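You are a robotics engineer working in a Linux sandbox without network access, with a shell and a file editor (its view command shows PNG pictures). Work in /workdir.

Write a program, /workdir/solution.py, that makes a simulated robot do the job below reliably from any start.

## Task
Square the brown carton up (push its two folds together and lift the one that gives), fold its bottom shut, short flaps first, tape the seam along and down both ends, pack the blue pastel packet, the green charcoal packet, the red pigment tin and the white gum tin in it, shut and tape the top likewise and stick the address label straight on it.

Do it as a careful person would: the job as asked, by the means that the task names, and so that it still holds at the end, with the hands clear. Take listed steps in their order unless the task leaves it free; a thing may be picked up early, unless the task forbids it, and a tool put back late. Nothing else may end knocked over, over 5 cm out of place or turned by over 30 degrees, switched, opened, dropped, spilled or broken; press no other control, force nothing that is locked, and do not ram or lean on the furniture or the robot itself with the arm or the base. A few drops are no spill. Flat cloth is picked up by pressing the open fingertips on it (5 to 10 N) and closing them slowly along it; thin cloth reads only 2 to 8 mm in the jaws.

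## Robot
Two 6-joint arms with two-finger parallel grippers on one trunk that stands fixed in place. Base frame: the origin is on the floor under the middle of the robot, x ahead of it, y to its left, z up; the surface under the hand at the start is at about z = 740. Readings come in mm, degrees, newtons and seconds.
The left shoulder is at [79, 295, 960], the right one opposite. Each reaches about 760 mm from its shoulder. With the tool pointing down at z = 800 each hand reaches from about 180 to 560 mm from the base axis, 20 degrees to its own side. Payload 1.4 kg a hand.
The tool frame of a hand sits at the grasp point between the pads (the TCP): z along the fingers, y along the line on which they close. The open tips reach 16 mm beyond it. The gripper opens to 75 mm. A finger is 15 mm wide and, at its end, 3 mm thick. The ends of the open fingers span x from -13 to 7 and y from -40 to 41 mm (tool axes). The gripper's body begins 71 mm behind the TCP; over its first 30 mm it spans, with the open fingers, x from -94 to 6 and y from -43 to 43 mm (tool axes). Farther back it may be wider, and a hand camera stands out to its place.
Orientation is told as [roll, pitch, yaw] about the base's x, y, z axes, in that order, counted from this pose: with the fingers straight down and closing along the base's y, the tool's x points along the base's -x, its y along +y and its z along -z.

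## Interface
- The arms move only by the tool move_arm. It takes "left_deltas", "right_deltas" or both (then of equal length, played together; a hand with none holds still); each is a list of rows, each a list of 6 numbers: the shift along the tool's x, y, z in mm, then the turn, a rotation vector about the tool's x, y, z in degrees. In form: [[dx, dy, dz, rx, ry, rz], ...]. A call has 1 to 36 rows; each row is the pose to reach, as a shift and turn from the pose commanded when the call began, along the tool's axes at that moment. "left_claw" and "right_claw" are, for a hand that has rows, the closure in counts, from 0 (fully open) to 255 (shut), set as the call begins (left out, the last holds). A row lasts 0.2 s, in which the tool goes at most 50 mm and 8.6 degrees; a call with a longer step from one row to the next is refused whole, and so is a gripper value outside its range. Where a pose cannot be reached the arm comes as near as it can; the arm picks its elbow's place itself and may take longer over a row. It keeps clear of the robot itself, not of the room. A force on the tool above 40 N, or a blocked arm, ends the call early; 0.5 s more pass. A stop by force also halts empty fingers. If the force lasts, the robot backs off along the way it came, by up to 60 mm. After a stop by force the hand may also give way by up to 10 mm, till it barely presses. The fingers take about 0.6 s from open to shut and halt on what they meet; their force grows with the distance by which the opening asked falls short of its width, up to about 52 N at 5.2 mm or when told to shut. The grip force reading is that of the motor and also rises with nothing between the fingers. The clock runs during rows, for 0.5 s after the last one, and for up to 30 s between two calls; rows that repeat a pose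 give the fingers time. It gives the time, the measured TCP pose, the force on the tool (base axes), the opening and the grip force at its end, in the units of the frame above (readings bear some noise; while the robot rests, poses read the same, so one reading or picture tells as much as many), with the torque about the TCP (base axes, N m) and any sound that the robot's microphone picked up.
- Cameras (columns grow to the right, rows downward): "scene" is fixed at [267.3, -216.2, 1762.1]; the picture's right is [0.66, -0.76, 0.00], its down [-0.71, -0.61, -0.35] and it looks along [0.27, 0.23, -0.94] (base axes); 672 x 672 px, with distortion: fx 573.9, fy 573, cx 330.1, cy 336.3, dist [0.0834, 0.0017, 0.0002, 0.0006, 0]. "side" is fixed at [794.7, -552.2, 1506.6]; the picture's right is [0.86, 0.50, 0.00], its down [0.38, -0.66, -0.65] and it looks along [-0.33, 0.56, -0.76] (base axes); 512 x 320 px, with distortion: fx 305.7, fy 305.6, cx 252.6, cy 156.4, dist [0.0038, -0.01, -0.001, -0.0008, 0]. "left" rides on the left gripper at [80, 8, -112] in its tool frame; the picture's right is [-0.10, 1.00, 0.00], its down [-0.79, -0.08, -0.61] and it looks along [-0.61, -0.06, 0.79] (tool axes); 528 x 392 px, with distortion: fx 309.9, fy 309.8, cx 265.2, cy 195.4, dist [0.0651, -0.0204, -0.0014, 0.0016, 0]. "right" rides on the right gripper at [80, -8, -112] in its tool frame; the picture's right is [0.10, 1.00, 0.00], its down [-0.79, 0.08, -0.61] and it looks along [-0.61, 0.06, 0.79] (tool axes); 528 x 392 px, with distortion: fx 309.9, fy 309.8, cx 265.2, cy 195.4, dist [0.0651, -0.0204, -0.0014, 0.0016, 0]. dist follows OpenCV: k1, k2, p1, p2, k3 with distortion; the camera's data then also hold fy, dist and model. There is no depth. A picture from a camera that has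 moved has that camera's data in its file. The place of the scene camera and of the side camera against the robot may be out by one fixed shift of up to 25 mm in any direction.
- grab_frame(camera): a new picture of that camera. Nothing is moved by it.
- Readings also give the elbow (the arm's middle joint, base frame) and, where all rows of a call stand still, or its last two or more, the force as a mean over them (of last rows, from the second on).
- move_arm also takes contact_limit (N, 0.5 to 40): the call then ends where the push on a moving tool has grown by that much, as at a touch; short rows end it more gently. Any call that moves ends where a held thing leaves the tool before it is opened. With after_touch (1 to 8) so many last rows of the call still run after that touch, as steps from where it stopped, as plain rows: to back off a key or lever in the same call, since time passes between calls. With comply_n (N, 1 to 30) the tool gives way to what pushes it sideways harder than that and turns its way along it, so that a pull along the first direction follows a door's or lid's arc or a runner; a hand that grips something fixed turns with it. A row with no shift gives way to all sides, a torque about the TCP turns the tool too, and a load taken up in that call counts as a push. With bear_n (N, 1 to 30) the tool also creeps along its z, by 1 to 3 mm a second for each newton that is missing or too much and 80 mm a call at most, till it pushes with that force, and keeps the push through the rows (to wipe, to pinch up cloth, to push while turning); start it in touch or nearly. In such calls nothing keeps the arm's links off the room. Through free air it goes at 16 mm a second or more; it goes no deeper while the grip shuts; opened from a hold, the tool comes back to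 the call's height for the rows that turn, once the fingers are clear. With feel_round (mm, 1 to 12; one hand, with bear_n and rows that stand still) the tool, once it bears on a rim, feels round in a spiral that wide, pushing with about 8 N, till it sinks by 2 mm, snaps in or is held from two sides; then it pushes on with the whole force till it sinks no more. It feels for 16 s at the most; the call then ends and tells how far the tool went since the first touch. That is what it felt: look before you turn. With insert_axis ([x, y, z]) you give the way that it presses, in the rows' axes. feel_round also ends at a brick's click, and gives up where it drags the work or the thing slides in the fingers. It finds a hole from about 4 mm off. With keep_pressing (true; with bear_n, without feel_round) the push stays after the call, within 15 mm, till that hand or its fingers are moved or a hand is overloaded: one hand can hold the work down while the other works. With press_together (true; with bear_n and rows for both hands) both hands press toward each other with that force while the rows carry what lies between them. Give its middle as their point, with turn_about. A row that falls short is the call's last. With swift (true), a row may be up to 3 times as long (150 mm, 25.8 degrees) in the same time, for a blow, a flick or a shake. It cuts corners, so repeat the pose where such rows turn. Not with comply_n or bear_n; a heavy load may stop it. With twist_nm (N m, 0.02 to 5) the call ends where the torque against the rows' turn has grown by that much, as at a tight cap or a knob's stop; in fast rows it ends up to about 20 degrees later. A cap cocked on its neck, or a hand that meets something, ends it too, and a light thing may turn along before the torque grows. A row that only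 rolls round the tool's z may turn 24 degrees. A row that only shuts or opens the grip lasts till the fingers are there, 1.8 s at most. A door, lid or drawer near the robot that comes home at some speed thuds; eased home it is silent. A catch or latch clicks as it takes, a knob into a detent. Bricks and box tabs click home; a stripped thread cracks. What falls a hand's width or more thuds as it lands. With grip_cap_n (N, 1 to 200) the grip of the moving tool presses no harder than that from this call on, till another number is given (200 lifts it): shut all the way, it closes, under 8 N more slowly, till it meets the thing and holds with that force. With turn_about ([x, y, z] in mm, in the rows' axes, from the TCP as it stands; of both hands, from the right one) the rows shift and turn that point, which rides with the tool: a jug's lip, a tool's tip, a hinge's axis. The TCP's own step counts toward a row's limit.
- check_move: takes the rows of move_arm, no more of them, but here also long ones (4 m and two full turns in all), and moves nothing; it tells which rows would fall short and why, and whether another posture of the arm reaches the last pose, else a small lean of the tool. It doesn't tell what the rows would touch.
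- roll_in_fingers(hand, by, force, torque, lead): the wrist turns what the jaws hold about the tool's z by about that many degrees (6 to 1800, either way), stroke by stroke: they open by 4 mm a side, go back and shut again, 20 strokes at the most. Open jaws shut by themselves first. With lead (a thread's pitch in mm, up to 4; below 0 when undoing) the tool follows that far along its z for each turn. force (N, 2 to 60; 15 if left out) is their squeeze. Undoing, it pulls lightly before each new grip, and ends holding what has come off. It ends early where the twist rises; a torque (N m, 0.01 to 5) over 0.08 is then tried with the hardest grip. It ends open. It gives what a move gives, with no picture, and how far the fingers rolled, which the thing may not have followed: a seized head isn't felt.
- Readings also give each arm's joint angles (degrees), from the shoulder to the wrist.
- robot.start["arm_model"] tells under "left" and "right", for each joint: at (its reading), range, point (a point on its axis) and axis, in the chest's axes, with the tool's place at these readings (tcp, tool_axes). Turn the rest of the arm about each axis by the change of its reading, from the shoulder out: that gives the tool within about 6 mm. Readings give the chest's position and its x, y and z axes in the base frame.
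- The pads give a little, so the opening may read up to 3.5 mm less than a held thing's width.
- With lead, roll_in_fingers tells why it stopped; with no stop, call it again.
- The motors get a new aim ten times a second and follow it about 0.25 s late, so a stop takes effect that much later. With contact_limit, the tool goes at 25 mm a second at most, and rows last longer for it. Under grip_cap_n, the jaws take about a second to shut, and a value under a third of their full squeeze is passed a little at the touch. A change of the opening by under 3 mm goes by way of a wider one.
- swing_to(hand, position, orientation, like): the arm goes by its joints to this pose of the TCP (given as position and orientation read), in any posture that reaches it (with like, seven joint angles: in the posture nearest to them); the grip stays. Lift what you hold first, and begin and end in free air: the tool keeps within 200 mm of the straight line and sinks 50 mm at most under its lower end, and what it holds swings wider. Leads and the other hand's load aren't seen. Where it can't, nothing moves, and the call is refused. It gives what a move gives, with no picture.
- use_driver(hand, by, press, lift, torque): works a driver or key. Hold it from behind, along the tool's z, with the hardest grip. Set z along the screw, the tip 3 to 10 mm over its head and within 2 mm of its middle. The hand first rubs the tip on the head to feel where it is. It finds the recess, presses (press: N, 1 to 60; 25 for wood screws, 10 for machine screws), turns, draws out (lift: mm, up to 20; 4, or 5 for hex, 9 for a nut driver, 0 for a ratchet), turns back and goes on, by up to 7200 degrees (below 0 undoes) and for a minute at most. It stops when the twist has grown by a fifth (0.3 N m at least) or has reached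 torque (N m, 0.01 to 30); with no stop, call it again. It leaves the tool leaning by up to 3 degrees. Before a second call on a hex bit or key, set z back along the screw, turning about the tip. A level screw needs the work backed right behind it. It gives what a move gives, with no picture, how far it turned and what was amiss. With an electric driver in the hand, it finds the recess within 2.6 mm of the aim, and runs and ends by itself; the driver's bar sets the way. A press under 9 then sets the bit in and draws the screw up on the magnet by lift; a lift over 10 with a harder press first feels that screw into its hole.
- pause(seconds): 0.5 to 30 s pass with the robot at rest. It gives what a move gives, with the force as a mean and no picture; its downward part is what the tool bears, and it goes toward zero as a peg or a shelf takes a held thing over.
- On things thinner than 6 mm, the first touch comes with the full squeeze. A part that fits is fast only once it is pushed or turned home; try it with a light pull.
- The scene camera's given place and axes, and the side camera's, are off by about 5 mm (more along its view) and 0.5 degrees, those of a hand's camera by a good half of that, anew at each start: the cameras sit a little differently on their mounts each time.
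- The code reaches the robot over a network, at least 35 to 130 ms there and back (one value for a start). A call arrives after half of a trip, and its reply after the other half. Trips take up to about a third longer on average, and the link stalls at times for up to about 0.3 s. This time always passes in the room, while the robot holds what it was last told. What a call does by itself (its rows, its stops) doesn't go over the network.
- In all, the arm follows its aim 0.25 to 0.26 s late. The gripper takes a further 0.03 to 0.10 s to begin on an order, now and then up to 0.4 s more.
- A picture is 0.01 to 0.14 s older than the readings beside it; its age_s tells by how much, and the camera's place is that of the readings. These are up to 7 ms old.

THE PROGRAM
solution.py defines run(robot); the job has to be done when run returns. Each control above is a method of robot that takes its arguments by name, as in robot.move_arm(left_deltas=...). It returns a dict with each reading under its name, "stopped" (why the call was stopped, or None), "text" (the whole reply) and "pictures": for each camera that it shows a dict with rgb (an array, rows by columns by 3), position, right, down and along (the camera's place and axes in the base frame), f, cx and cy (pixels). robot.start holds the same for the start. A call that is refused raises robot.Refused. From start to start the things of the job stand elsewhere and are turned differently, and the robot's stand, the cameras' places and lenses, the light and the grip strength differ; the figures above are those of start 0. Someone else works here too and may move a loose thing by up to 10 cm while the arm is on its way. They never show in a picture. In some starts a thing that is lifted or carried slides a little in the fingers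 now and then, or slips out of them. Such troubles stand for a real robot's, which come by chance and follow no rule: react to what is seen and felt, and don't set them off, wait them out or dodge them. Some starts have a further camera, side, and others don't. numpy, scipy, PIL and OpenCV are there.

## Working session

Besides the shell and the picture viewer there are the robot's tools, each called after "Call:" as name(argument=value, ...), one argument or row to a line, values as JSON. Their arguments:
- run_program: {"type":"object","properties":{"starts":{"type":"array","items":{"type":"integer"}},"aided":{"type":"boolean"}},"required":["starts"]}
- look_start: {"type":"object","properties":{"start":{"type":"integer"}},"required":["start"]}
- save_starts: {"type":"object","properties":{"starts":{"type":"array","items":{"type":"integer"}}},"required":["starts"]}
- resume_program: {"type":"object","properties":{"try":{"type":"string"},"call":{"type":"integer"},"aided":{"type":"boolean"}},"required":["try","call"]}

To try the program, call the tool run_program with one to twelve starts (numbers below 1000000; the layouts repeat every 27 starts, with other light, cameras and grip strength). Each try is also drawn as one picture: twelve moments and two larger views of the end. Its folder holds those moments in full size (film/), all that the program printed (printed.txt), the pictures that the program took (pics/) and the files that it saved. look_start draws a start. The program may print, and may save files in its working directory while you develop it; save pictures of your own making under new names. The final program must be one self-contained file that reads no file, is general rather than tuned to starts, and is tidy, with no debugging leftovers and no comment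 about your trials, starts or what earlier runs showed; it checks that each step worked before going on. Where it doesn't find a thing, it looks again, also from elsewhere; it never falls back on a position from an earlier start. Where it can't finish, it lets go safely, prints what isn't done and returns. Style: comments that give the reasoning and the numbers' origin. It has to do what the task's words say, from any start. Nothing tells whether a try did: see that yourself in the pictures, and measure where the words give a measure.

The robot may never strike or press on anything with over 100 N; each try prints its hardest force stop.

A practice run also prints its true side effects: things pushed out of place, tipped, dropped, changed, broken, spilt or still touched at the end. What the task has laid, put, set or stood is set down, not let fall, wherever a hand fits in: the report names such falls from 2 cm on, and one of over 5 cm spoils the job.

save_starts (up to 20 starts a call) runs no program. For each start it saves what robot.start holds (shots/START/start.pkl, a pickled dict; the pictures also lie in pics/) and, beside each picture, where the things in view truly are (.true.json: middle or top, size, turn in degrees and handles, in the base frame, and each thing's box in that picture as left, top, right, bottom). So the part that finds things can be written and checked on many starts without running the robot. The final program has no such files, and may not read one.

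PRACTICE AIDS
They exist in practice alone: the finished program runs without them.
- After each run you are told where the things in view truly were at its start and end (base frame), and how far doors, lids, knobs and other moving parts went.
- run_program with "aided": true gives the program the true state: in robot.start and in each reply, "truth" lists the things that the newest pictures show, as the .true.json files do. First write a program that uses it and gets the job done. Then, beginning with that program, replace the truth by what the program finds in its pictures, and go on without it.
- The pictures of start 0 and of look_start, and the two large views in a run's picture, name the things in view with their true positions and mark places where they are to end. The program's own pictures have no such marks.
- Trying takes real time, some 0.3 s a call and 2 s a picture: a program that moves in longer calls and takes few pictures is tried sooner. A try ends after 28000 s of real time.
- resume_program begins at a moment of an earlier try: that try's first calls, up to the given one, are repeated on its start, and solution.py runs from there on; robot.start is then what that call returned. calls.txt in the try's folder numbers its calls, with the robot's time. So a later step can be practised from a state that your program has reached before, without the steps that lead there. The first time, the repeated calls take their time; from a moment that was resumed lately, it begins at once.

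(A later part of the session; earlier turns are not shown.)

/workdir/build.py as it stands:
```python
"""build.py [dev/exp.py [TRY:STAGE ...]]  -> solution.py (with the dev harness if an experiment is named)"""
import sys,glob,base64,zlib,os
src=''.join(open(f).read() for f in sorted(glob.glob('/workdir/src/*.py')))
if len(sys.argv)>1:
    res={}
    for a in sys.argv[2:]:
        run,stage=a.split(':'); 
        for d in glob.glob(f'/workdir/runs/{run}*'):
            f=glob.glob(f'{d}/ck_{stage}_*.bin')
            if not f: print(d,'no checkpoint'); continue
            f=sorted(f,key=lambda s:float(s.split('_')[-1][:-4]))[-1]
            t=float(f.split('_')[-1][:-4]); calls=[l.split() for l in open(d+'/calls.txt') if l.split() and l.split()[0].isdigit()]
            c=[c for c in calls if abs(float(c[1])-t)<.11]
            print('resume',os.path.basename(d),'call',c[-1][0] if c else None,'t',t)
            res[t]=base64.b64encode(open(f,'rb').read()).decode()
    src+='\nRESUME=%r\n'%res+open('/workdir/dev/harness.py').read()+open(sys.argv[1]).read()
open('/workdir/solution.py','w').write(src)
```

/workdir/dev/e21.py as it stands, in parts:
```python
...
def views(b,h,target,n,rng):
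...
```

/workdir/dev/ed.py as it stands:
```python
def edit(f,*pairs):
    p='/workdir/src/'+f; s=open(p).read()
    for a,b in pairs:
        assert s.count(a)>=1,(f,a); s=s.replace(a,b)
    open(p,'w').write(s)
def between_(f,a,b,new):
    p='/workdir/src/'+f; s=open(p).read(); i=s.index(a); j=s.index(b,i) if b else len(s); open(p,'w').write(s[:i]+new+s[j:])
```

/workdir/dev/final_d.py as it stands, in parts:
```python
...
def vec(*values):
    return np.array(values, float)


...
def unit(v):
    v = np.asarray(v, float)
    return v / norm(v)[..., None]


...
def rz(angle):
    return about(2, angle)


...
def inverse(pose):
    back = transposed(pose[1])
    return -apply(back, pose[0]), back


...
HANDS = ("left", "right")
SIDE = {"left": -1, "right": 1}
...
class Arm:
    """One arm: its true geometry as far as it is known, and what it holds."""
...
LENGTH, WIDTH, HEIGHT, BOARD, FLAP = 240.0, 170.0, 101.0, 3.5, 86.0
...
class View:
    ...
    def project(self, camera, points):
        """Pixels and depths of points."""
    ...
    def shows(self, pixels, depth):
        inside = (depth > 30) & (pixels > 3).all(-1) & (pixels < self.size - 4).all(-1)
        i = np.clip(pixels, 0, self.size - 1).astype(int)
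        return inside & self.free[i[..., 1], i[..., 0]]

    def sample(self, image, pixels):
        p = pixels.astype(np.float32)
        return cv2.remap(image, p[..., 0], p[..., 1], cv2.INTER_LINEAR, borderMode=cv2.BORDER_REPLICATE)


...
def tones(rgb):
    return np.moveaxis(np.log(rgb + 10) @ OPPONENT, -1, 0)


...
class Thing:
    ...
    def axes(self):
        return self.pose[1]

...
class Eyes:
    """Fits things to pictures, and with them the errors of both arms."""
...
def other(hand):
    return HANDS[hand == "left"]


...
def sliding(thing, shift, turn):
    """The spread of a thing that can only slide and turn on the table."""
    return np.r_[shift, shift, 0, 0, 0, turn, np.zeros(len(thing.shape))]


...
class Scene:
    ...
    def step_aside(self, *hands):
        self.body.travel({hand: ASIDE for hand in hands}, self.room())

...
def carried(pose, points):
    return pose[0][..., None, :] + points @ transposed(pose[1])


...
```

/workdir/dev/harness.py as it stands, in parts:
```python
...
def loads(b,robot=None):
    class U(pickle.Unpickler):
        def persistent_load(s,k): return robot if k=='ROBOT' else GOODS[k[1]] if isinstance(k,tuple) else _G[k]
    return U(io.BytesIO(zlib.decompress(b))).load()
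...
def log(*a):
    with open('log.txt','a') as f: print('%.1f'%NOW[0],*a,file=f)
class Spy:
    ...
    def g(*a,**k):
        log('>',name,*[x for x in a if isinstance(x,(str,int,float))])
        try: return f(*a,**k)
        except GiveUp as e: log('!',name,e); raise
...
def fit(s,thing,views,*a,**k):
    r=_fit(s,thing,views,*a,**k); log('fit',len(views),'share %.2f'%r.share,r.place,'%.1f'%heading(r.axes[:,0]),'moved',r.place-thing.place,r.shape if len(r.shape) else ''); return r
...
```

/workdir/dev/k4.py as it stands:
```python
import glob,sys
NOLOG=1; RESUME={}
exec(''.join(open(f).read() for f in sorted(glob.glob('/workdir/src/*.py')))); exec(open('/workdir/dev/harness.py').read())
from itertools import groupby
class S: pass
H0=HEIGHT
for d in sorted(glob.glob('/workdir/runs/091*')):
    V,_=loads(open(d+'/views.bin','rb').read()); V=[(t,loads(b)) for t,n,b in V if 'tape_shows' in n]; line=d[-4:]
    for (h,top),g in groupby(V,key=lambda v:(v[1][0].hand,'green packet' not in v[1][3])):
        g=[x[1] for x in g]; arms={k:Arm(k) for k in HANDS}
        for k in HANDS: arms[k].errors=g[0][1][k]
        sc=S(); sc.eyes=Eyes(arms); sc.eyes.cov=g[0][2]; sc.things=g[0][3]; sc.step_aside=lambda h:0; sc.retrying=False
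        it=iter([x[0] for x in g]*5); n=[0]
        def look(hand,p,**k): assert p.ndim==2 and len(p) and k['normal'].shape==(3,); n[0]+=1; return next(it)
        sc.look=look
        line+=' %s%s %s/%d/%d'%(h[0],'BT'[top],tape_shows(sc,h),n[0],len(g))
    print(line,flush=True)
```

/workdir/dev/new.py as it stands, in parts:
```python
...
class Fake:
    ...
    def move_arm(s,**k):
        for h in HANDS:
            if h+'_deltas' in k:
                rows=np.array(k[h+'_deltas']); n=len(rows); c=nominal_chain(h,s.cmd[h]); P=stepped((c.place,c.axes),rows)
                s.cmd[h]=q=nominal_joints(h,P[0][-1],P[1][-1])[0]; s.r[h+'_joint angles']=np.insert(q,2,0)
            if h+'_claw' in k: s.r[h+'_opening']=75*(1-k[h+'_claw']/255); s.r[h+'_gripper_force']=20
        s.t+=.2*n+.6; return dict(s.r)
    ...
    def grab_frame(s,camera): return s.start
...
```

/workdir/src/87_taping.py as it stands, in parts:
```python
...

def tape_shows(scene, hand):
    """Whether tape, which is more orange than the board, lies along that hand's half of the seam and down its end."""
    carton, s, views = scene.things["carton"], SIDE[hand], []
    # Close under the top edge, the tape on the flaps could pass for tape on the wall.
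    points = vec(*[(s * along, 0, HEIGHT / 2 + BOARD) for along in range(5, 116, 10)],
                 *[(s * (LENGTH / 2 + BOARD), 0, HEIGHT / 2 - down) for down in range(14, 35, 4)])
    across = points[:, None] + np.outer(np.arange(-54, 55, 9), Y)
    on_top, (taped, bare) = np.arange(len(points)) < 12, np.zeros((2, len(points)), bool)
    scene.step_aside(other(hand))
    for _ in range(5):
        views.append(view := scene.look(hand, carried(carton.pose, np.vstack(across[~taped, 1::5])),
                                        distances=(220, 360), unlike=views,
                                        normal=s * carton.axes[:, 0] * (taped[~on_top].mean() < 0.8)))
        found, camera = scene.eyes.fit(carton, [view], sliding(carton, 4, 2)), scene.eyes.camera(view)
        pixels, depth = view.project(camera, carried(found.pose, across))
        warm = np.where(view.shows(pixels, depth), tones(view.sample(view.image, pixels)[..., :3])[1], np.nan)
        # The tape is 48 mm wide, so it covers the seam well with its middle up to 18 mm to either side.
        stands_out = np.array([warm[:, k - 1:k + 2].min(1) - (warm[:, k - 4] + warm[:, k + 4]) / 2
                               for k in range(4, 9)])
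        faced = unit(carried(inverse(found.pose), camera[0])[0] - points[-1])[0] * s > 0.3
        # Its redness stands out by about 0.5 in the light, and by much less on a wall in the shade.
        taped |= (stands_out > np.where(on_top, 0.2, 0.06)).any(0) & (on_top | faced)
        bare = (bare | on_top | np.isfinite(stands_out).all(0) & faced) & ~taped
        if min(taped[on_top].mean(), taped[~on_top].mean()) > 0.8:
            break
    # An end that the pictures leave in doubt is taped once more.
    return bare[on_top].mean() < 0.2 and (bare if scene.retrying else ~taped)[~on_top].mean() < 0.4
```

```bash
cd /workdir; cat > dev/k5.py <<'E'
import glob,sys,re,warnings; warnings.simplefilter('ignore')
NOLOG=1; RESUME={}
exec(''.join(open(f).read() for f in sorted(glob.glob('/workdir/src/*.py')))); exec(open('/workdir/dev/harness.py').read())
res={'left':[],'right':[]}; K=[]
for d in sorted(glob.glob('/workdir/runs/091*')+glob.glob('/workdir/runs/089*')):
    V,_=loads(open(d+'/views.bin','rb').read())
    for t,names,b in V:
        if 'tape_shows' not in names: continue
        view,errs,cov,things=loads(b)
        if 'green packet' not in things: continue
        arms={h:Arm(h) for h in HANDS}
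        for h in HANDS: arms[h].errors=errs[h]
        eyes=Eyes(arms); eyes.cov=cov; carton=things['carton']; s=SIDE[view.hand]
        found,camera=eyes.fit(carton,[view],sliding(carton,4,2)),eyes.camera(view)
        downs=np.arange(6,90,2); points=vec(*[(s*(LENGTH/2+BOARD),0,HEIGHT/2-down) for down in downs])
        pixels,depth=view.project(camera,carried(found.pose,points[:,None]+np.outer(np.arange(-54,55,9),Y)))
        w=np.where(view.shows(pixels,depth),tones(view.sample(view.image,pixels)[...,:3])[1],np.nan)
        so=np.array([w[:,k-1:k+2].min(1)-(w[:,k-4]+w[:,k+4])/2 for k in range(4,9)])
        if unit(carried(inverse(found.pose),camera[0])[0]-points[5])[0]*s>.3 and np.isfinite(so[:,:28]).mean()>.8 and (so>.06).any():
            res[view.hand].append(int(downs[(so>.06).any(0)].max()))
    L=open(d+'/log.txt',errors='ignore').read().split('\n')
    for i,l in enumerate(L):
        if 'allowed True' in l:
            R=[x for x in L[i:i+25] if re.match(r'\S+ R .* \| c ',x)][:7]; o=[]
            if len(R)<7: continue
            for x in R[3:6]:
                m=re.match(r'\S+ R (\S+) e (\S+) F (\S+) \| c (\S+) hd (\S+)',x); p,e,F,c=[np.array(eval(m.group(k)),float) for k in (1,2,3,4)]; u=rz(float(m.group(5)))[:,0]
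                o+=[e@u,e[2],F@u,c@u]
            o=np.array(o); o[3::4]-=o[3]; K.append(o)
for h in res: print(h,sorted(res[h]))
K=np.array(K); print('e_along e_z F_along carton, keys 4 5 6'); print(K.mean(0)); print(K.std(0)); print(K.min(0)); print(K.max(0))
E
(python dev/k5.py > v/k5.txt 2>&1 &) ; sed -n 273,283p runs/097_start1047/calls.txt | tr '\n' ';'
cat > solution.py <<'E'
import numpy as np, cv2
from scipy.spatial.transform import Rotation as Ro
def run(robot):
    r=robot.start
    R=Ro.from_euler('xyz',r['right_orientation'],degrees=True).as_matrix()@np.diag([-1.,1,-1])
    for c in ('side','left'):
        try: robot.grab_frame(camera=c)
        except Exception: pass
    for k in range(5):
        p=robot.grab_frame(camera='scene'); T={t['name']:t for t in p['truth']}; g=T.get('red tape gun'); w=T['brown carton inside top']
        a=np.radians(w['yaw']); u=np.array([np.cos(a),np.sin(a),0]); d=R.T@u
        print(k*4,g and ('centre',np.dot(g['centre'],u).round(1),g['centre'][2],'handle',np.dot(g['handles'][0],u).round(1),'foot',g['foot_top_z']),'box',np.dot(w['centre'],u).round(1),w['yaw'],'tcp',np.dot(r['right_position'],u).round(1),r['right_ft_force'],r['left_ft_force'])
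        r=robot.move_arm(right_deltas=[list(d*2)+[0,0,0]]+[list(d*4)+[0,0,0]]*2)
E
```

```text
273 535.6 s check_move;274 537.2 s move_arm;275 539.0 s move_arm;276 541.3 s move_arm;277 542.7 s move_arm;278 544.1 s move_arm;279 545.5 s move_arm;280 547.2 s move_arm;281 548.8 s move_arm;282 550.7 s move_arm;283 551.6 s swing_to;
```

Call:
resume_program(
  try="097_start1047",
  call=279,
  aided=true,
)

```text
start 1047: the program crashed; ended at 546 s after 3 calls; force stops 0; side effects: parcel back bottom is still touched; parcel gun is still touched; picture: runs/098_start1047/film.png
truly, at the start (base frame, mm): brown carton middle [345.0, -164.0, 742.0], turned -57.0 degrees; blue pastel packet middle [386.0, 53.0, 752.0], turned 157.0 degrees; brown carton inside top [307.0, -188.0, 828.0], turned -57.0 degrees; green charcoal packet middle [268.0, 91.0, 751.0], turned -112.0 degrees; red pigment tin middle [432.0, 147.0, 761.0], turned -24.0 degrees; white gum tin middle [487.0, 32.0, 758.0], turned 69.0 degrees; address label middle [580.0, 72.0, 815.0], turned -77.0 degrees; brown carton front bottom flap middle [266.0, -215.0, 742.0], turned to 0.0 degrees (shut 90.0, open 0.0); brown carton left bottom flap middle [250.0, -183.0, 749.0], turned to 0.0 degrees (shut 90.0, open 0.0); brown carton left wall middle [325.0, -134.0, 749.0], turned to 2.0 degrees (shut 90.0, open 0.0); brown carton back bottom flap middle [359.0, -357.0, 752.0], turned to 0.0 degrees (shut 90.0, open 0.0); brown carton back wall middle [438.0, -306.0, 752.0], turned to 178.0 degrees (shut 90.0, open 0.0); brown carton right bottom flap middle [382.0, -384.0, 745.0], turned to -0.0 degrees (shut 90.0, open 0.0); brown carton front top flap middle [423.0, -112.0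, 742.0], turned to 0.0 degrees (shut 90.0, open 0.0); brown carton right wall middle [457.0, -335.0, 745.0], turned to 2.0 degrees (shut 90.0, open 0.0); brown carton left top flap middle [401.0, -85.0, 749.0], turned to 0.0 degrees (shut 90.0, open 0.0)
truly, at the end (base frame, mm): brown carton middle [414.0, -141.0, 876.0], turned -33.0 degrees; blue pastel packet middle [453.0, 306.0, 752.0], turned -179.0 degrees; brown carton inside top [461.0, -68.0, 921.0], turned -33.0 degrees; green charcoal packet middle [483.0, 408.0, 751.0], turned -179.0 degrees; red pigment tin middle [356.0, 391.0, 761.0], turned -25.0 degrees; white gum tin middle [336.0, 316.0, 758.0], turned 157.0 degrees; address label middle [580.0, 72.0, 815.0], turned -77.0 degrees; brown carton back bottom flap middle [490.0, -35.0, 927.0], turned to 90.5 degrees (shut 90.0, open 0.0); red tape gun middle [294.0, 77.0, 1007.0], turned -36.0 degrees; brown carton back wall middle [513.0, 2.0, 876.0], turned to 92.3 degrees (shut 90.0, open 0.0); brown carton left bottom flap middle [396.0, -28.0, 918.0], turned to 97.2 degrees (shut 90.0, open 0.0); brown carton left wall middle [361.0, -4.0, 876.0], turned to 87.7 degrees (shut 90.0, open 0.0); brown carton front bottom flap middle [437.0, -104.0, 927.0], turned to 90.4 degrees (shut 90.0, open 0.0); brown carton right bottom flap middle [531.0, -111.0, 916.0], turned to 100.2 degrees (shut 90.0, open 0.0); brown carton back top flap middle [513.0, 1.0, 783.0], turned to 1.0 degrees (shut 90.0, open 0.0); brown carton left top flap middle [362.0, -4.0, 787.0], turned to 1.3 degrees (shut 90.0, open 0.0)
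truly, parts that move: brown carton front bottom flap turns from 90 (shut) to 0 (open) degrees: 0 at the start, -8 to 90.4 on the way, 90.4 at the end; brown carton left bottom flap turns from 90 (shut) to 0 (open) degrees: 0 at the start, 0 to 160.7 on the way, 97.2 at the end; brown carton left wall turns from 90 (shut) to 0 (open) degrees: 2 at the start, 2 to 135 on the way, 87.7 at the end; brown carton back bottom flap turns from 90 (shut) to 0 (open) degrees: 0 at the start, -28.9 to 90.5 on the way, 90.5 at the end; brown carton back wall turns from 90 (shut) to 0 (open) degrees: 178 at the start, 45 to 178 on the way, 92.3 at the end; brown carton right bottom flap turns from 90 (shut) to 0 (open) degrees: -0 at the start, -0.3 to 165.7 on the way, 100.2 at the end; brown carton front top flap turns from 90 (shut) to 0 (open) degrees: 0 at the start, 0 to 3 on the way, 0.6 at the end; brown carton right wall turns from 90 (shut) to 0 (open) degrees: 2 at the start, 2 to 135 on the way, 87.7 at the end
Traceback (most recent call last):
  File "solution.py", line 10, in run
    p=robot.grab_frame(camera='scene'); T={t['name']:t for t in p['truth']}; g=T.get('red tape gun'); w=T['brown carton inside top']
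                                                                                                        ~^^^^^^^^^^^^^^^^^^^^^^^^^^^
KeyError: 'brown carton inside top'
```

```bash
cd /workdir; cp dev/final_d.py solution.py; cat v/k5.txt; python - <<'E'
import cv2,glob,numpy as np
f=sorted(glob.glob('/workdir/runs/098_start1047/pics/*.png')); f=[x for x in f if not x.split('/')[-1].startswith('000')]
o=[cv2.resize(cv2.imread(x),(440,340),interpolation=cv2.INTER_AREA) for x in f[:3]]
cv2.imwrite('/workdir/v/a.png',np.hstack(o)); print(f[:3])
E
```

```text
left [52, 56, 58, 58, 58, 60, 62, 62, 62, 62, 62, 62, 64, 64, 66, 66, 66, 66, 66, 68]
right [52, 56, 58, 60, 62, 62, 64, 64, 64, 66, 66, 70]
e_along e_z F_along carton, keys 4 5 6
nan
nan
Traceback (most recent call last):
  File "/workdir/dev/k5.py", line 31, in <module>
    K=np.array(K); print('e_along e_z F_along carton, keys 4 5 6'); print(K.mean(0)); print(K.std(0)); print(K.min(0)); print(K.max(0))
                                                                                                             ~~~~~^^^
ValueError: zero-size array to reduction operation minimum which has no identity
['/workdir/runs/098_start1047/pics/322_side.png', '/workdir/runs/098_start1047/pics/323_left.png', '/workdir/runs/098_start1047/pics/324_scene.png']
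```

View /workdir/v/a.png

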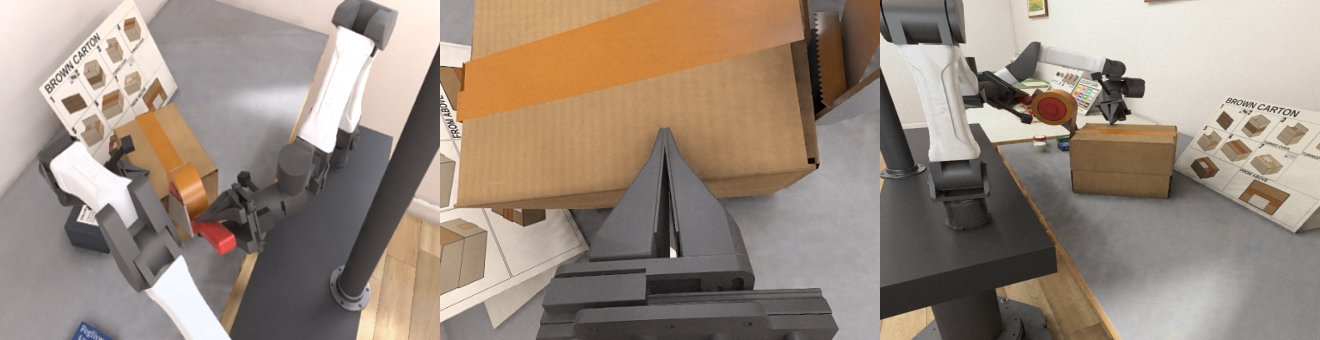

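```bash
cd /workdir; python - <<'E'
s=open('/workdir/src/87_taping.py').read()
s=s[:s.index('def tape_shows')]+'''def tape_shows(scene, hand):
    """Whether tape, which is more orange than the board, lies along that hand's half of the seam and down its end."""
    carton, s, views = scene.things["carton"], SIDE[hand], []
    # The roller goes 50 mm down a wall.  Close under the edge, the tape on the flaps could pass for tape on the wall.
    points = vec(*[(s * along, 0, HEIGHT / 2 + BOARD) for along in range(5, 116, 10)],
                 *[(s * (LENGTH / 2 + BOARD), 0, HEIGHT / 2 - down) for down in range(14, 43, 4)])
    across = points[:, None] + np.outer(np.arange(-54, 55, 9), Y)
    on_wall, taped, wall_seen = np.arange(len(points)) >= 12, np.zeros(len(points), bool), False
    scene.step_aside(other(hand))
    for _ in range(5):
        views.append(view := scene.look(hand, carried(carton.pose, np.vstack(across[~taped, 1::5])),
                                        distances=(220, 360), unlike=views,
                                        normal=s * carton.axes[:, 0] * (not taped[-1])))
        found, camera = scene.eyes.fit(carton, [view], sliding(carton, 4, 2)), scene.eyes.camera(view)
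        pixels, depth = view.project(camera, carried(found.pose, across))
        warm = np.where(view.shows(pixels, depth), tones(view.sample(view.image, pixels)[..., :3])[1], np.nan)
        # The tape is 48 mm wide, so it covers the seam well with its middle up to 18 mm to either side.
        stands_out = np.array([warm[:, k - 1:k + 2].min(1) - (warm[:, k - 4] + warm[:, k + 4]) / 2
                               for k in range(4, 9)])
        faced = unit(carried(inverse(found.pose), camera[0])[0] - points[-1])[0] * s > 0.3
        # Its redness stands out by about 0.5 in the light, and by much less on a wall in the shade.
        shown = (stands_out > np.where(on_wall, 0.06, 0.2)).any(0)
        # One picture has to show all the tape on the wall; the errors of several would piece a short end out.
        taped |= np.where(on_wall, faced and shown[on_wall].mean() > 0.8, shown)
        wall_seen |= faced and np.isfinite(stands_out[:, on_wall]).all()
        if taped[-1] and taped[~on_wall].mean() > 0.8:
            return True
    # An end that no picture shows well is taped once more, and then let be.
    return taped[~on_wall].mean() > 0.8 and scene.retrying and not wall_seen
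'''
open('/workdir/src/87_taping.py','w').write(s)
E
(python dev/k4.py > v/k4.txt 2>&1 &)
cat > solution.py <<'E'
import numpy as np, cv2
from scipy.spatial.transform import Rotation as Ro
def run(robot):
    r=robot.start
    R=Ro.from_euler('xyz',r['right_orientation'],degrees=True).as_matrix()@np.diag([-1.,1,-1])
    a=np.radians(-33); u=np.array([np.cos(a),np.sin(a),0]); d=R.T@u
    print(r['left_position'],r['left_ft_force'],r['right_orientation'])
    for k in range(6):
        p=robot.grab_frame(camera='scene'); T={t['name']:t for t in p['truth']}; g=T.get('red tape gun'); w=[t for n,t in T.items() if 'carton' in n][0]
        print(k*4,g and ('centre',np.dot(g['centre'],u).round(1),g['centre'][2],'handle',np.dot(g['handles'][0],u).round(1),'foot',g['foot_top_z']),w['name'],np.dot(w['centre'],u).round(1),w.get('yaw'),'tcp',np.dot(r['right_position'],u).round(1),r['right_ft_force'])
        r=robot.move_arm(right_deltas=[list(d*2)+[0,0,0]]+[list(d*4)+[0,0,0]]*2)
E
```

```text
(no output)
```

Call:
resume_program(
  try="097_start1047",
  call=279,
  aided=true,
)

```text
start 1047: the program ran to its end; ended at 554 s after 12 calls; force stops 0; side effects: parcel back bottom is still touched; parcel gun is still touched; picture: runs/099_start1047/film.png
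truly, at the start (base frame, mm): brown carton middle [345.0, -164.0, 742.0], turned -57.0 degrees; blue pastel packet middle [386.0, 53.0, 752.0], turned 157.0 degrees; brown carton inside top [307.0, -188.0, 828.0], turned -57.0 degrees; green charcoal packet middle [268.0, 91.0, 751.0], turned -112.0 degrees; red pigment tin middle [432.0, 147.0, 761.0], turned -24.0 degrees; white gum tin middle [487.0, 32.0, 758.0], turned 69.0 degrees; address label middle [580.0, 72.0, 815.0], turned -77.0 degrees; brown carton front bottom flap middle [266.0, -215.0, 742.0], turned to 0.0 degrees (shut 90.0, open 0.0); brown carton left bottom flap middle [250.0, -183.0, 749.0], turned to 0.0 degrees (shut 90.0, open 0.0); brown carton left wall middle [325.0, -134.0, 749.0], turned to 2.0 degrees (shut 90.0, open 0.0); brown carton back bottom flap middle [359.0, -357.0, 752.0], turned to 0.0 degrees (shut 90.0, open 0.0); brown carton back wall middle [438.0, -306.0, 752.0], turned to 178.0 degrees (shut 90.0, open 0.0); brown carton right bottom flap middle [382.0, -384.0, 745.0], turned to -0.0 degrees (shut 90.0, open 0.0); brown carton front top flap middle [423.0, -112.0, 742.0], turned to 0.0 degrees (shut 90.0, open 0.0); brown carton right wall middle [457.0, -335.0, 745.0], turned to 2.0 degrees (shut 90.0, open 0.0); brown carton left top flap middle [401.0, -85.0, 749.0], turned to 0.0 degrees (shut 90.0, open 0.0)
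truly, at the end (base frame, mm): brown carton middle [430.0, -151.0, 876.0], turned -31.0 degrees; blue pastel packet middle [453.0, 306.0, 752.0], turned -179.0 degrees; brown carton inside top [475.0, -77.0, 921.0], turned -31.0 degrees; green charcoal packet middle [483.0, 408.0, 751.0], turned -179.0 degrees; red pigment tin middle [356.0, 391.0, 761.0], turned -25.0 degrees; white gum tin middle [336.0, 316.0, 758.0], turned 157.0 degrees; address label middle [580.0, 72.0, 815.0], turned -77.0 degrees; brown carton back bottom flap middle [503.0, -43.0, 927.0], turned to 90.5 degrees (shut 90.0, open 0.0); red tape gun middle [309.0, 71.0, 996.0], turned -36.0 degrees; brown carton left bottom flap middle [409.0, -39.0, 918.0], turned to 97.1 degrees (shut 90.0, open 0.0); brown carton back wall middle [525.0, -6.0, 876.0], turned to 92.3 degrees (shut 90.0, open 0.0); brown carton left wall middle [373.0, -16.0, 876.0], turned to 87.7 degrees (shut 90.0, open 0.0); brown carton front bottom flap middle [453.0, -114.0, 927.0], turned to 90.4 degrees (shut 90.0, open 0.0); brown carton right bottom flap middle [547.0, -118.0, 916.0], turned to 100.1 degrees (shut 90.0, open 0.0); brown carton back top flap middle [525.0, -6.0, 783.0], turned to 1.0 degrees (shut 90.0, open 0.0); brown carton left top flap middle [374.0, -16.0, 787.0], turned to 1.3 degrees (shut 90.0, open 0.0)
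truly, parts that move: brown carton front bottom flap turns from 90 (shut) to 0 (open) degrees: 0 at the start, 0 to 90.4 on the way, 90.4 at the end; brown carton left bottom flap turns from 90 (shut) to 0 (open) degrees: 0 at the start, 0 to 97.2 on the way, 97.1 at the end; brown carton left wall turns from 90 (shut) to 0 (open) degrees: 2 at the start, 2 to 87.7 on the way, 87.7 at the end; brown carton back bottom flap turns from 90 (shut) to 0 (open) degrees: 0 at the start, 0 to 90.5 on the way, 90.5 at the end; brown carton back wall turns from 90 (shut) to 0 (open) degrees: 178 at the start, 92.3 to 178 on the way, 92.3 at the end; brown carton right bottom flap turns from 90 (shut) to 0 (open) degrees: -0 at the start, -0 to 100.2 on the way, 100.1 at the end; brown carton front top flap turns from 90 (shut) to 0 (open) degrees: 0 at the start, 0 to 0 on the way, 0 at the end; brown carton right wall turns from 90 (shut) to 0 (open) degrees: 2 at the start, 2 to 2 on the way, 2 at the end
[461.7, 18.6, 942.3] [3.7, 0.0, 13.9] [-88.0, -38.2, 138.1]
0 ('centre', np.float64(204.6), 1007.0, 'handle', np.float64(118.1), 'foot', [868.0, 1147.0]) brown carton 424.0 -33.0 tcp 149.3 [-5.7, 1.9, -0.4]
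4 ('centre', np.float64(204.9), 1006.0, 'handle', np.float64(119.0), 'foot', [867.0, 1145.0]) brown carton 424.0 -33.0 tcp 149.6 [-6.5, 3.9, -0.9]
8 ('centre', np.float64(205.8), 1004.0, 'handle', np.float64(119.8), 'foot', [865.0, 1143.0]) brown carton 424.8 -33.0 tcp 150.9 [-7.4, 5.4, -0.4]
12 ('centre', np.float64(213.8), 1002.0, 'handle', np.float64(127.3), 'foot', [863.0, 1142.0]) brown carton 434.3 -32.0 tcp 158.4 [-5.7, 5.8, -2.4]
16 ('centre', np.float64(213.8), 1000.0, 'handle', np.float64(127.0), 'foot', [860.0, 1139.0]) brown carton 434.3 -32.0 tcp 158.5 [-7.0, 6.7, -3.3]
20 ('centre', np.float64(220.5), 997.0, 'handle', np.float64(134.5), 'foot', [858.0, 1137.0]) brown carton 442.9 -31.0 tcp 165.0 [-5.4, 7.6, -4.1]
```

```bash
cd /workdir; cp dev/final_d.py solution.py; sleep 3; cat v/k4.txt; grep -a -A9 "allowed True" runs/091_start1002/log.txt | head -12 | cut -c1-90; grep -a " roll<" runs/091_start1002/moves.txt | sed -n 8,15p | cut -c1-110
```

```text
1002 lB True/1/1 rB True/2/2 lT True/1/1 rT True/2/2
1004 lB True/2/2 rB False/5/5 lT True/1/1 rT True/2/2
1006 lB True/3/3 rB False/5/2 lT True/1/1 rT True/2/2
1007 lB True/3/3 rB True/3/3 lT True/1/1 rT True/3/3
1008 lB False/5/1 rB True/2/2 lT True/2/2 rT True/2/2
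1009 lB True/3/3 rB True/2/2 lT True/2/2 rT True/3/3
1010 lB True/1/1 rB True/3/3 lT True/1/1 rT True/3/3
1011 lB True/1/1 rB True/2/2 lT True/2/2 rT True/2/2
rt80 lB True/1/1 rB False/5/2 lT True/2/2 rT True/2/2
rt81 lB True/1/1 rB True/2/2 lT True/1/1 rT True/4/4
rt82 lB True/2/2 rB True/2/2 lT True/2/2 rT True/2/2
rt83 lB True/1/1 rB True/2/2 lT True/2/2 rT False/5/5
468.6 allowed True [20. 27. 99. 17. 37. -6.]
470.4 heard rip
470.4  R 369,-24,933 e -8,-3,-10 F 2,0,-6 | c 413,-65,876 hd -42 up 0,-100,0 bbf=90.5 fbf=
472.1 heard rip
472.1  R 353,-6,936 e -1,-7,-7 F -2,-1,-2 | c 413,-65,876 hd -42 up 0,-100,0 bbf=90.5 fbf=
474.4 heard rip
474.4  R 322,35,915 e 5,1,9 F -3,-1,2 | c 413,-65,876 hd -42 up 0,-100,0 bbf=90.5 fbf=90.4
475.9 heard rip
475.9  R 331,24,908 e 5,-2,4 F 7,-2,-1 | c 413,-65,876 hd -42 up 0,-100,0 bbf=90.5 fbf=90.
477.5  R 331,25,900 e 3,0,0 F 8,-2,-2 | c 413,-65,876 hd -42 up 0,-100,0 bbf=90.5 fbf=90.4
--
1050.8 allowed True [18. 46. 87. 12. 36. -7.]
472.1 roll<tape_seam R 353,-6,936 e -1,-7,-7 F -2,-1,-2 ft 0,1,4 o 22 g 58 lag 9 q3 126;
474.4 roll<tape_seam R 322,35,915 e 5,1,9 F -3,-1,2 ft 1,-3,-4 o 22 g 57 lag 22 q3 125;
475.9 roll<tape_seam R 331,24,908 e 5,-2,4 F 7,-2,-1 ft -4,8,-4 o 22 g 58 lag 38 q3 127;
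477.5 roll<tape_seam R 331,25,900 e 3,0,0 F 8,-2,-2 ft -5,4,-2 o 22 g 57 lag 32 q3 128;
479.1 roll<tape_seam R 330,24,878 e 2,-1,2 F 0,-5,2 ft -2,3,-1 o 22 g 58 lag 31 q3 132;
480.8 roll<tape_seam R 324,28,876 e -4,4,0 F 5,0,-4 ft -3,6,-2 o 22 g 58 lag 27 q3 133;
482.6 roll<tape_seam R 305,45,882 e 0,-1,-4 F -3,-1,5 ft 0,-4,-5 o 22 g 58 lag 36 q3 127;
1023.5 roll<tape_seam R 584,-160,796 e 1,0,-1 F 1,2,0 ft 8,-1,-5 o 22 g 58 lag 55 q3 87; L 416,-11,846 e -6,-2
```

```bash
cd /workdir; cmp solution.py dev/final_d.py && echo same; grep -n "def tape_shows" -A70 src/87_taping.py
```

```text
same
174:def tape_shows(scene, hand):
175-    """Whether tape, which is more orange than the board, lies along that hand's half of the seam and down its end."""
176-    carton, s, views = scene.things["carton"], SIDE[hand], []
177-    # The roller goes 50 mm down a wall.  Close under the edge, the tape on the flaps could pass for tape on the wall.
178-    points = vec(*[(s * along, 0, HEIGHT / 2 + BOARD) for along in range(5, 116, 10)],
179-                 *[(s * (LENGTH / 2 + BOARD), 0, HEIGHT / 2 - down) for down in range(14, 43, 4)])
180-    across = points[:, None] + np.outer(np.arange(-54, 55, 9), Y)
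181-    on_wall, taped, wall_seen = np.arange(len(points)) >= 12, np.zeros(len(points), bool), False
182-    scene.step_aside(other(hand))
183-    for _ in range(5):
184-        views.append(view := scene.look(hand, carried(carton.pose, np.vstack(across[~taped, 1::5])),
185-                                        distances=(220, 360), unlike=views,
186-                                        normal=s * carton.axes[:, 0] * (not taped[-1])))
187-        found, camera = scene.eyes.fit(carton, [view], sliding(carton, 4, 2)), scene.eyes.camera(view)
188-        pixels, depth = view.project(camera, carried(found.pose, across))
189-        warm = np.where(view.shows(pixels, depth), tones(view.sample(view.image, pixels)[..., :3])[1], np.nan)
190-        # The tape is 48 mm wide, so it covers the seam well with its middle up to 18 mm to either side.
191-        stands_out = np.array([warm[:, k - 1:k + 2].min(1) - (warm[:, k - 4] + warm[:, k + 4]) / 2
192-                               for k in range(4, 9)])
193-        faced = unit(carried(inverse(found.pose), camera[0])[0] - points[-1])[0] * s > 0.3
194-        # Its redness stands out by about 0.5 in the light, and by much less on a wall in the shade.
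195-        shown = (stands_out > np.where(on_wall, 0.06, 0.2)).any(0)
196-        # One picture has to show all the tape on the wall; the errors of several would piece a short end out.
197-        taped |= np.where(on_wall, faced and shown[on_wall].mean() > 0.8, shown)
198-        wall_seen |= faced and np.isfinite(stands_out[:, on_wall]).all()
199-        if taped[-1] and taped[~on_wall].mean() > 0.8:
200-            return True
201-    # An end that no picture shows well is taped once more, and then let be.
202-    return taped[~on_wall].mean() > 0.8 and scene.retrying and not wall_seen
```

```bash
cd /workdir; grep -n "def tape_shows" -A60 dev/final_d.py; grep -n "tape_shows" dev/final_d.py src/*.py
```

```text
2538:def tape_shows(scene, hand):
2539-    """Whether tape, which is more orange than the board, lies along that hand's half of the seam and down its end."""
2540-    carton, s, views = scene.things["carton"], SIDE[hand], []
2541-    # Close under the top edge, the tape on the flaps could pass for tape on the wall.
2542-    points = vec(*[(s * along, 0, HEIGHT / 2 + BOARD) for along in range(5, 116, 10)],
2543-                 *[(s * (LENGTH / 2 + BOARD), 0, HEIGHT / 2 - down) for down in range(14, 35, 4)])
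2544-    across = points[:, None] + np.outer(np.arange(-54, 55, 9), Y)
2545-    on_top, (taped, bare) = np.arange(len(points)) < 12, np.zeros((2, len(points)), bool)
2546-    scene.step_aside(other(hand))
2547-    for _ in range(5):
2548-        views.append(view := scene.look(hand, carried(carton.pose, np.vstack(across[~taped, 1::5])),
2549-                                        distances=(220, 360), unlike=views,
2550-                                        normal=s * carton.axes[:, 0] * (taped[~on_top].mean() < 0.8)))
2551-        found, camera = scene.eyes.fit(carton, [view], sliding(carton, 4, 2)), scene.eyes.camera(view)
2552-        pixels, depth = view.project(camera, carried(found.pose, across))
2553-        warm = np.where(view.shows(pixels, depth), tones(view.sample(view.image, pixels)[..., :3])[1], np.nan)
2554-        # The tape is 48 mm wide, so it covers the seam well with its middle up to 18 mm to either side.
2555-        stands_out = np.array([warm[:, k - 1:k + 2].min(1) - (warm[:, k - 4] + warm[:, k + 4]) / 2
2556-                               for k in range(4, 9)])
2557-        faced = unit(carried(inverse(found.pose), camera[0])[0] - points[-1])[0] * s > 0.3
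2558-        # Its redness stands out by about 0.5 in the light, and by much less on a wall in the shade.
2559-        taped |= (stands_out > np.where(on_top, 0.2, 0.06)).any(0) & (on_top | faced)
2560-        bare = (bare | on_top | np.isfinite(stands_out).all(0) & faced) & ~taped
2561-        if min(taped[on_top].mean(), taped[~on_top].mean()) > 0.8:
2562-            break
2563-    # An end that the pictures leave in doubt is taped once more.
2564-    return bare[on_top].mean() < 0.2 and (bare if scene.retrying else ~taped)[~on_top].mean() < 0.4
2565-
2566-
2567-# ---------------------------------------------------------------- packing
2568-
2569-def turn_over(scene):
2570-    """Stand the carton on its taped bottom at the packing spot, in two quarter turns."""
2571-    while scene.things["carton"].axes[2, 2] > -0.5:
2572-        slide_to(scene, scene.packing_spot, 40)
2573-        carry_carton(scene, quarter_turn(scene.things["carton"], scene.packing_spot), 10)
2574-        # Should it have toppled on, it lies on its next face, about that face's width further ahead.
2575-        turned = scene.things["carton"]
2576-        ahead = turned.place + 140 * scene.packing_spot[1][:, 1], scene.packing_spot[1]
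2577-        scene.carton_doubts.append(Thing(turned.build, quarter_turn(turned, ahead)[-1], turned.shape))
2578-        see_carton(scene, 10, 0, 0)
2579-    carton = scene.things["carton"]
2580-    spot = on_table(*carton.place[:2], heading(carton.axes[:, 0]))
2581-    scene.things["carton"] = standing(spot, 180 - carton.shape[CORNER], (90, 90), (0, 0))
2582-    scene.turned_over = True
2583-
2584-
2585-# How far across the carton each of the goods goes, and on what.  The gripper is 86 mm wide and 200 mm long, so it
2586-# only gets down near the middle; the ends have to stay empty anyway, for the short flaps to be creased.
2587-PACKING = {"blue packet": (33, None), "green packet": (-31, None),
2588-           "red tin": (33, "blue packet"), "white tin": (-31, "green packet")}
2589-
2590-
2591-def packed_pose(scene, name, grasp):
2592-    """The pose of one of the goods in the carton, as the upright hand puts it there."""
2593-    across, under = PACKING[name]
2594-    place = vec(4, across, BOARD - HEIGHT / 2)
2595-    if under:
2596-        place[1:] = np.clip(scene.packed[under][1], across - 5, across + 5), place[2] + extent(under)[2]
2597-    axes = DOWN @ grasp[1].T
2598-    return chained(scene.things["carton"].pose, (place - (foot(name) @ axes.T)[:, 2].min() * Z, axes))
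dev/final_d.py:2538:def tape_shows(scene, hand):
dev/final_d.py:2951:    if not all(tape_shows(scene, hand) for hand in HANDS):
src/87_taping.py:174:def tape_shows(scene, hand):
src/95_run.py:130:    if not all(tape_shows(scene, hand) for hand in HANDS):
```

```bash
cd /workdir; cat dev/k4.py | head -60; sed -n 115,140p src/95_run.py; diff <(python - <<'E'
print(open('/workdir/dev/final_d.py').read(),end='')
E
) <(cp solution.py /tmp/keep.py; python build.py >/dev/null; cat solution.py; cp /tmp/keep.py solution.py) | head -80
```

```text
import glob,sys
NOLOG=1; RESUME={}
exec(''.join(open(f).read() for f in sorted(glob.glob('/workdir/src/*.py')))); exec(open('/workdir/dev/harness.py').read())
from itertools import groupby
class S: pass
H0=HEIGHT
for d in sorted(glob.glob('/workdir/runs/091*')):
    V,_=loads(open(d+'/views.bin','rb').read()); V=[(t,loads(b)) for t,n,b in V if 'tape_shows' in n]; line=d[-4:]
    for (h,top),g in groupby(V,key=lambda v:(v[1][0].hand,'green packet' not in v[1][3])):
        g=[x[1] for x in g]; arms={k:Arm(k) for k in HANDS}
        for k in HANDS: arms[k].errors=g[0][1][k]
        sc=S(); sc.eyes=Eyes(arms); sc.eyes.cov=g[0][2]; sc.things=g[0][3]; sc.step_aside=lambda h:0; sc.retrying=False
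        it=iter([x[0] for x in g]*5); n=[0]
        def look(hand,p,**k): assert p.ndim==2 and len(p) and k['normal'].shape==(3,); n[0]+=1; return next(it)
        sc.look=look
        line+=' %s%s %s/%d/%d'%(h[0],'BT'[top],tape_shows(sc,h),n[0],len(g))
    print(line,flush=True)
def fold_long_flaps(scene):
    slide_to(scene, scene.taping_spots[scene.turned_over], 20)
    fold_flaps(scene, LONG, 35)


def tape_shut(scene):
    slide_to(scene, scene.taping_spots[scene.turned_over], 35)
    tape_seam(scene)
    # The tape's edge can pass for that of a raised flap in one pair of pictures, but hardly in two.
    for _ in range(2):
        scene.things["carton"].shape[TOP] = 90
        if see_carton(scene, flaps=4).shape[TOP][::2].min() > 70:
            break
    else:
        raise GiveUp("a flap has come up under the tape")
    if not all(tape_shows(scene, hand) for hand in HANDS):
        raise GiveUp("the tape does not show all along the seam and down both ends")
    scene.things["carton"].shape[TOP] = 90


def return_gun(scene):
    if not np.isfinite(shifting_ease(scene, scene.things["gun"].pose, listed(scene.gun_home))).any():
        ready_gun(scene)
    shift_gun(scene, listed(scene.gun_home), 0)


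2541c2541
<     # Close under the top edge, the tape on the flaps could pass for tape on the wall.
---
>     # The roller goes 50 mm down a wall.  Close under the edge, the tape on the flaps could pass for tape on the wall.
2543c2543
<                  *[(s * (LENGTH / 2 + BOARD), 0, HEIGHT / 2 - down) for down in range(14, 35, 4)])
---
>                  *[(s * (LENGTH / 2 + BOARD), 0, HEIGHT / 2 - down) for down in range(14, 43, 4)])
2545c2545
<     on_top, (taped, bare) = np.arange(len(points)) < 12, np.zeros((2, len(points)), bool)
---
>     on_wall, taped, wall_seen = np.arange(len(points)) >= 12, np.zeros(len(points), bool), False
2550c2550
<                                         normal=s * carton.axes[:, 0] * (taped[~on_top].mean() < 0.8)))
---
>                                         normal=s * carton.axes[:, 0] * (not taped[-1])))
2559,2564c2559,2566
<         taped |= (stands_out > np.where(on_top, 0.2, 0.06)).any(0) & (on_top | faced)
<         bare = (bare | on_top | np.isfinite(stands_out).all(0) & faced) & ~taped
<         if min(taped[on_top].mean(), taped[~on_top].mean()) > 0.8:
<             break
<     # An end that the pictures leave in doubt is taped once more.
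<     return bare[on_top].mean() < 0.2 and (bare if scene.retrying else ~taped)[~on_top].mean() < 0.4
---
>         shown = (stands_out > np.where(on_wall, 0.06, 0.2)).any(0)
>         # One picture has to show all the tape on the wall; the errors of several would piece a short end out.
>         taped |= np.where(on_wall, faced and shown[on_wall].mean() > 0.8, shown)
>         wall_seen |= faced and np.isfinite(stands_out[:, on_wall]).all()
>         if taped[-1] and taped[~on_wall].mean() > 0.8:
>             return True
>     # An end that no picture shows well is taped once more, and then let be.
>     return taped[~on_wall].mean() > 0.8 and scene.retrying and not wall_seen
```

```bash
cd /workdir; python - <<'E'
exec(open('/workdir/dev/ed.py').read())
edit('87_taping.py',("for down in range(14, 43, 4)])","for down in range(14, 39, 4)])"))
E
time timeout 150 python dev/k4.py
```

```text
1002 lB True/1/1 rB True/2/2 lT True/1/1 rT True/2/2
1004 lB True/2/2 rB False/5/5 lT True/1/1 rT True/2/2
1006 lB True/3/3 rB True/2/2 lT True/1/1 rT True/2/2
1007 lB True/3/3 rB True/3/3 lT True/1/1 rT True/3/3
1008 lB True/1/1 rB True/2/2 lT True/2/2 rT True/2/2
1009 lB True/3/3 rB True/2/2 lT True/2/2 rT True/3/3
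1010 lB True/1/1 rB True/3/3 lT True/1/1 rT True/3/3
1011 lB True/1/1 rB True/2/2 lT True/2/2 rT True/2/2
rt80 lB True/1/1 rB True/2/2 lT True/2/2 rT True/2/2
rt81 lB True/1/1 rB True/2/2 lT True/1/1 rT True/4/4
rt82 lB True/2/2 rB True/2/2 lT True/2/2 rT True/2/2
rt83 lB True/1/1 rB True/2/2 lT True/2/2 rT False/5/5
real	0m5.681s
user	0m10.010s
sys	0m0.179s
```

```bash
cd /workdir; python build.py; awk 'length>120' solution.py | wc -l; python -c "import ast;ast.parse(open('solution.py').read());import solution;print('ok')"; cp solution.py dev/final_e.py; diff dev/final_d.py dev/final_e.py | wc -l
```

```text
0
ok
32
```

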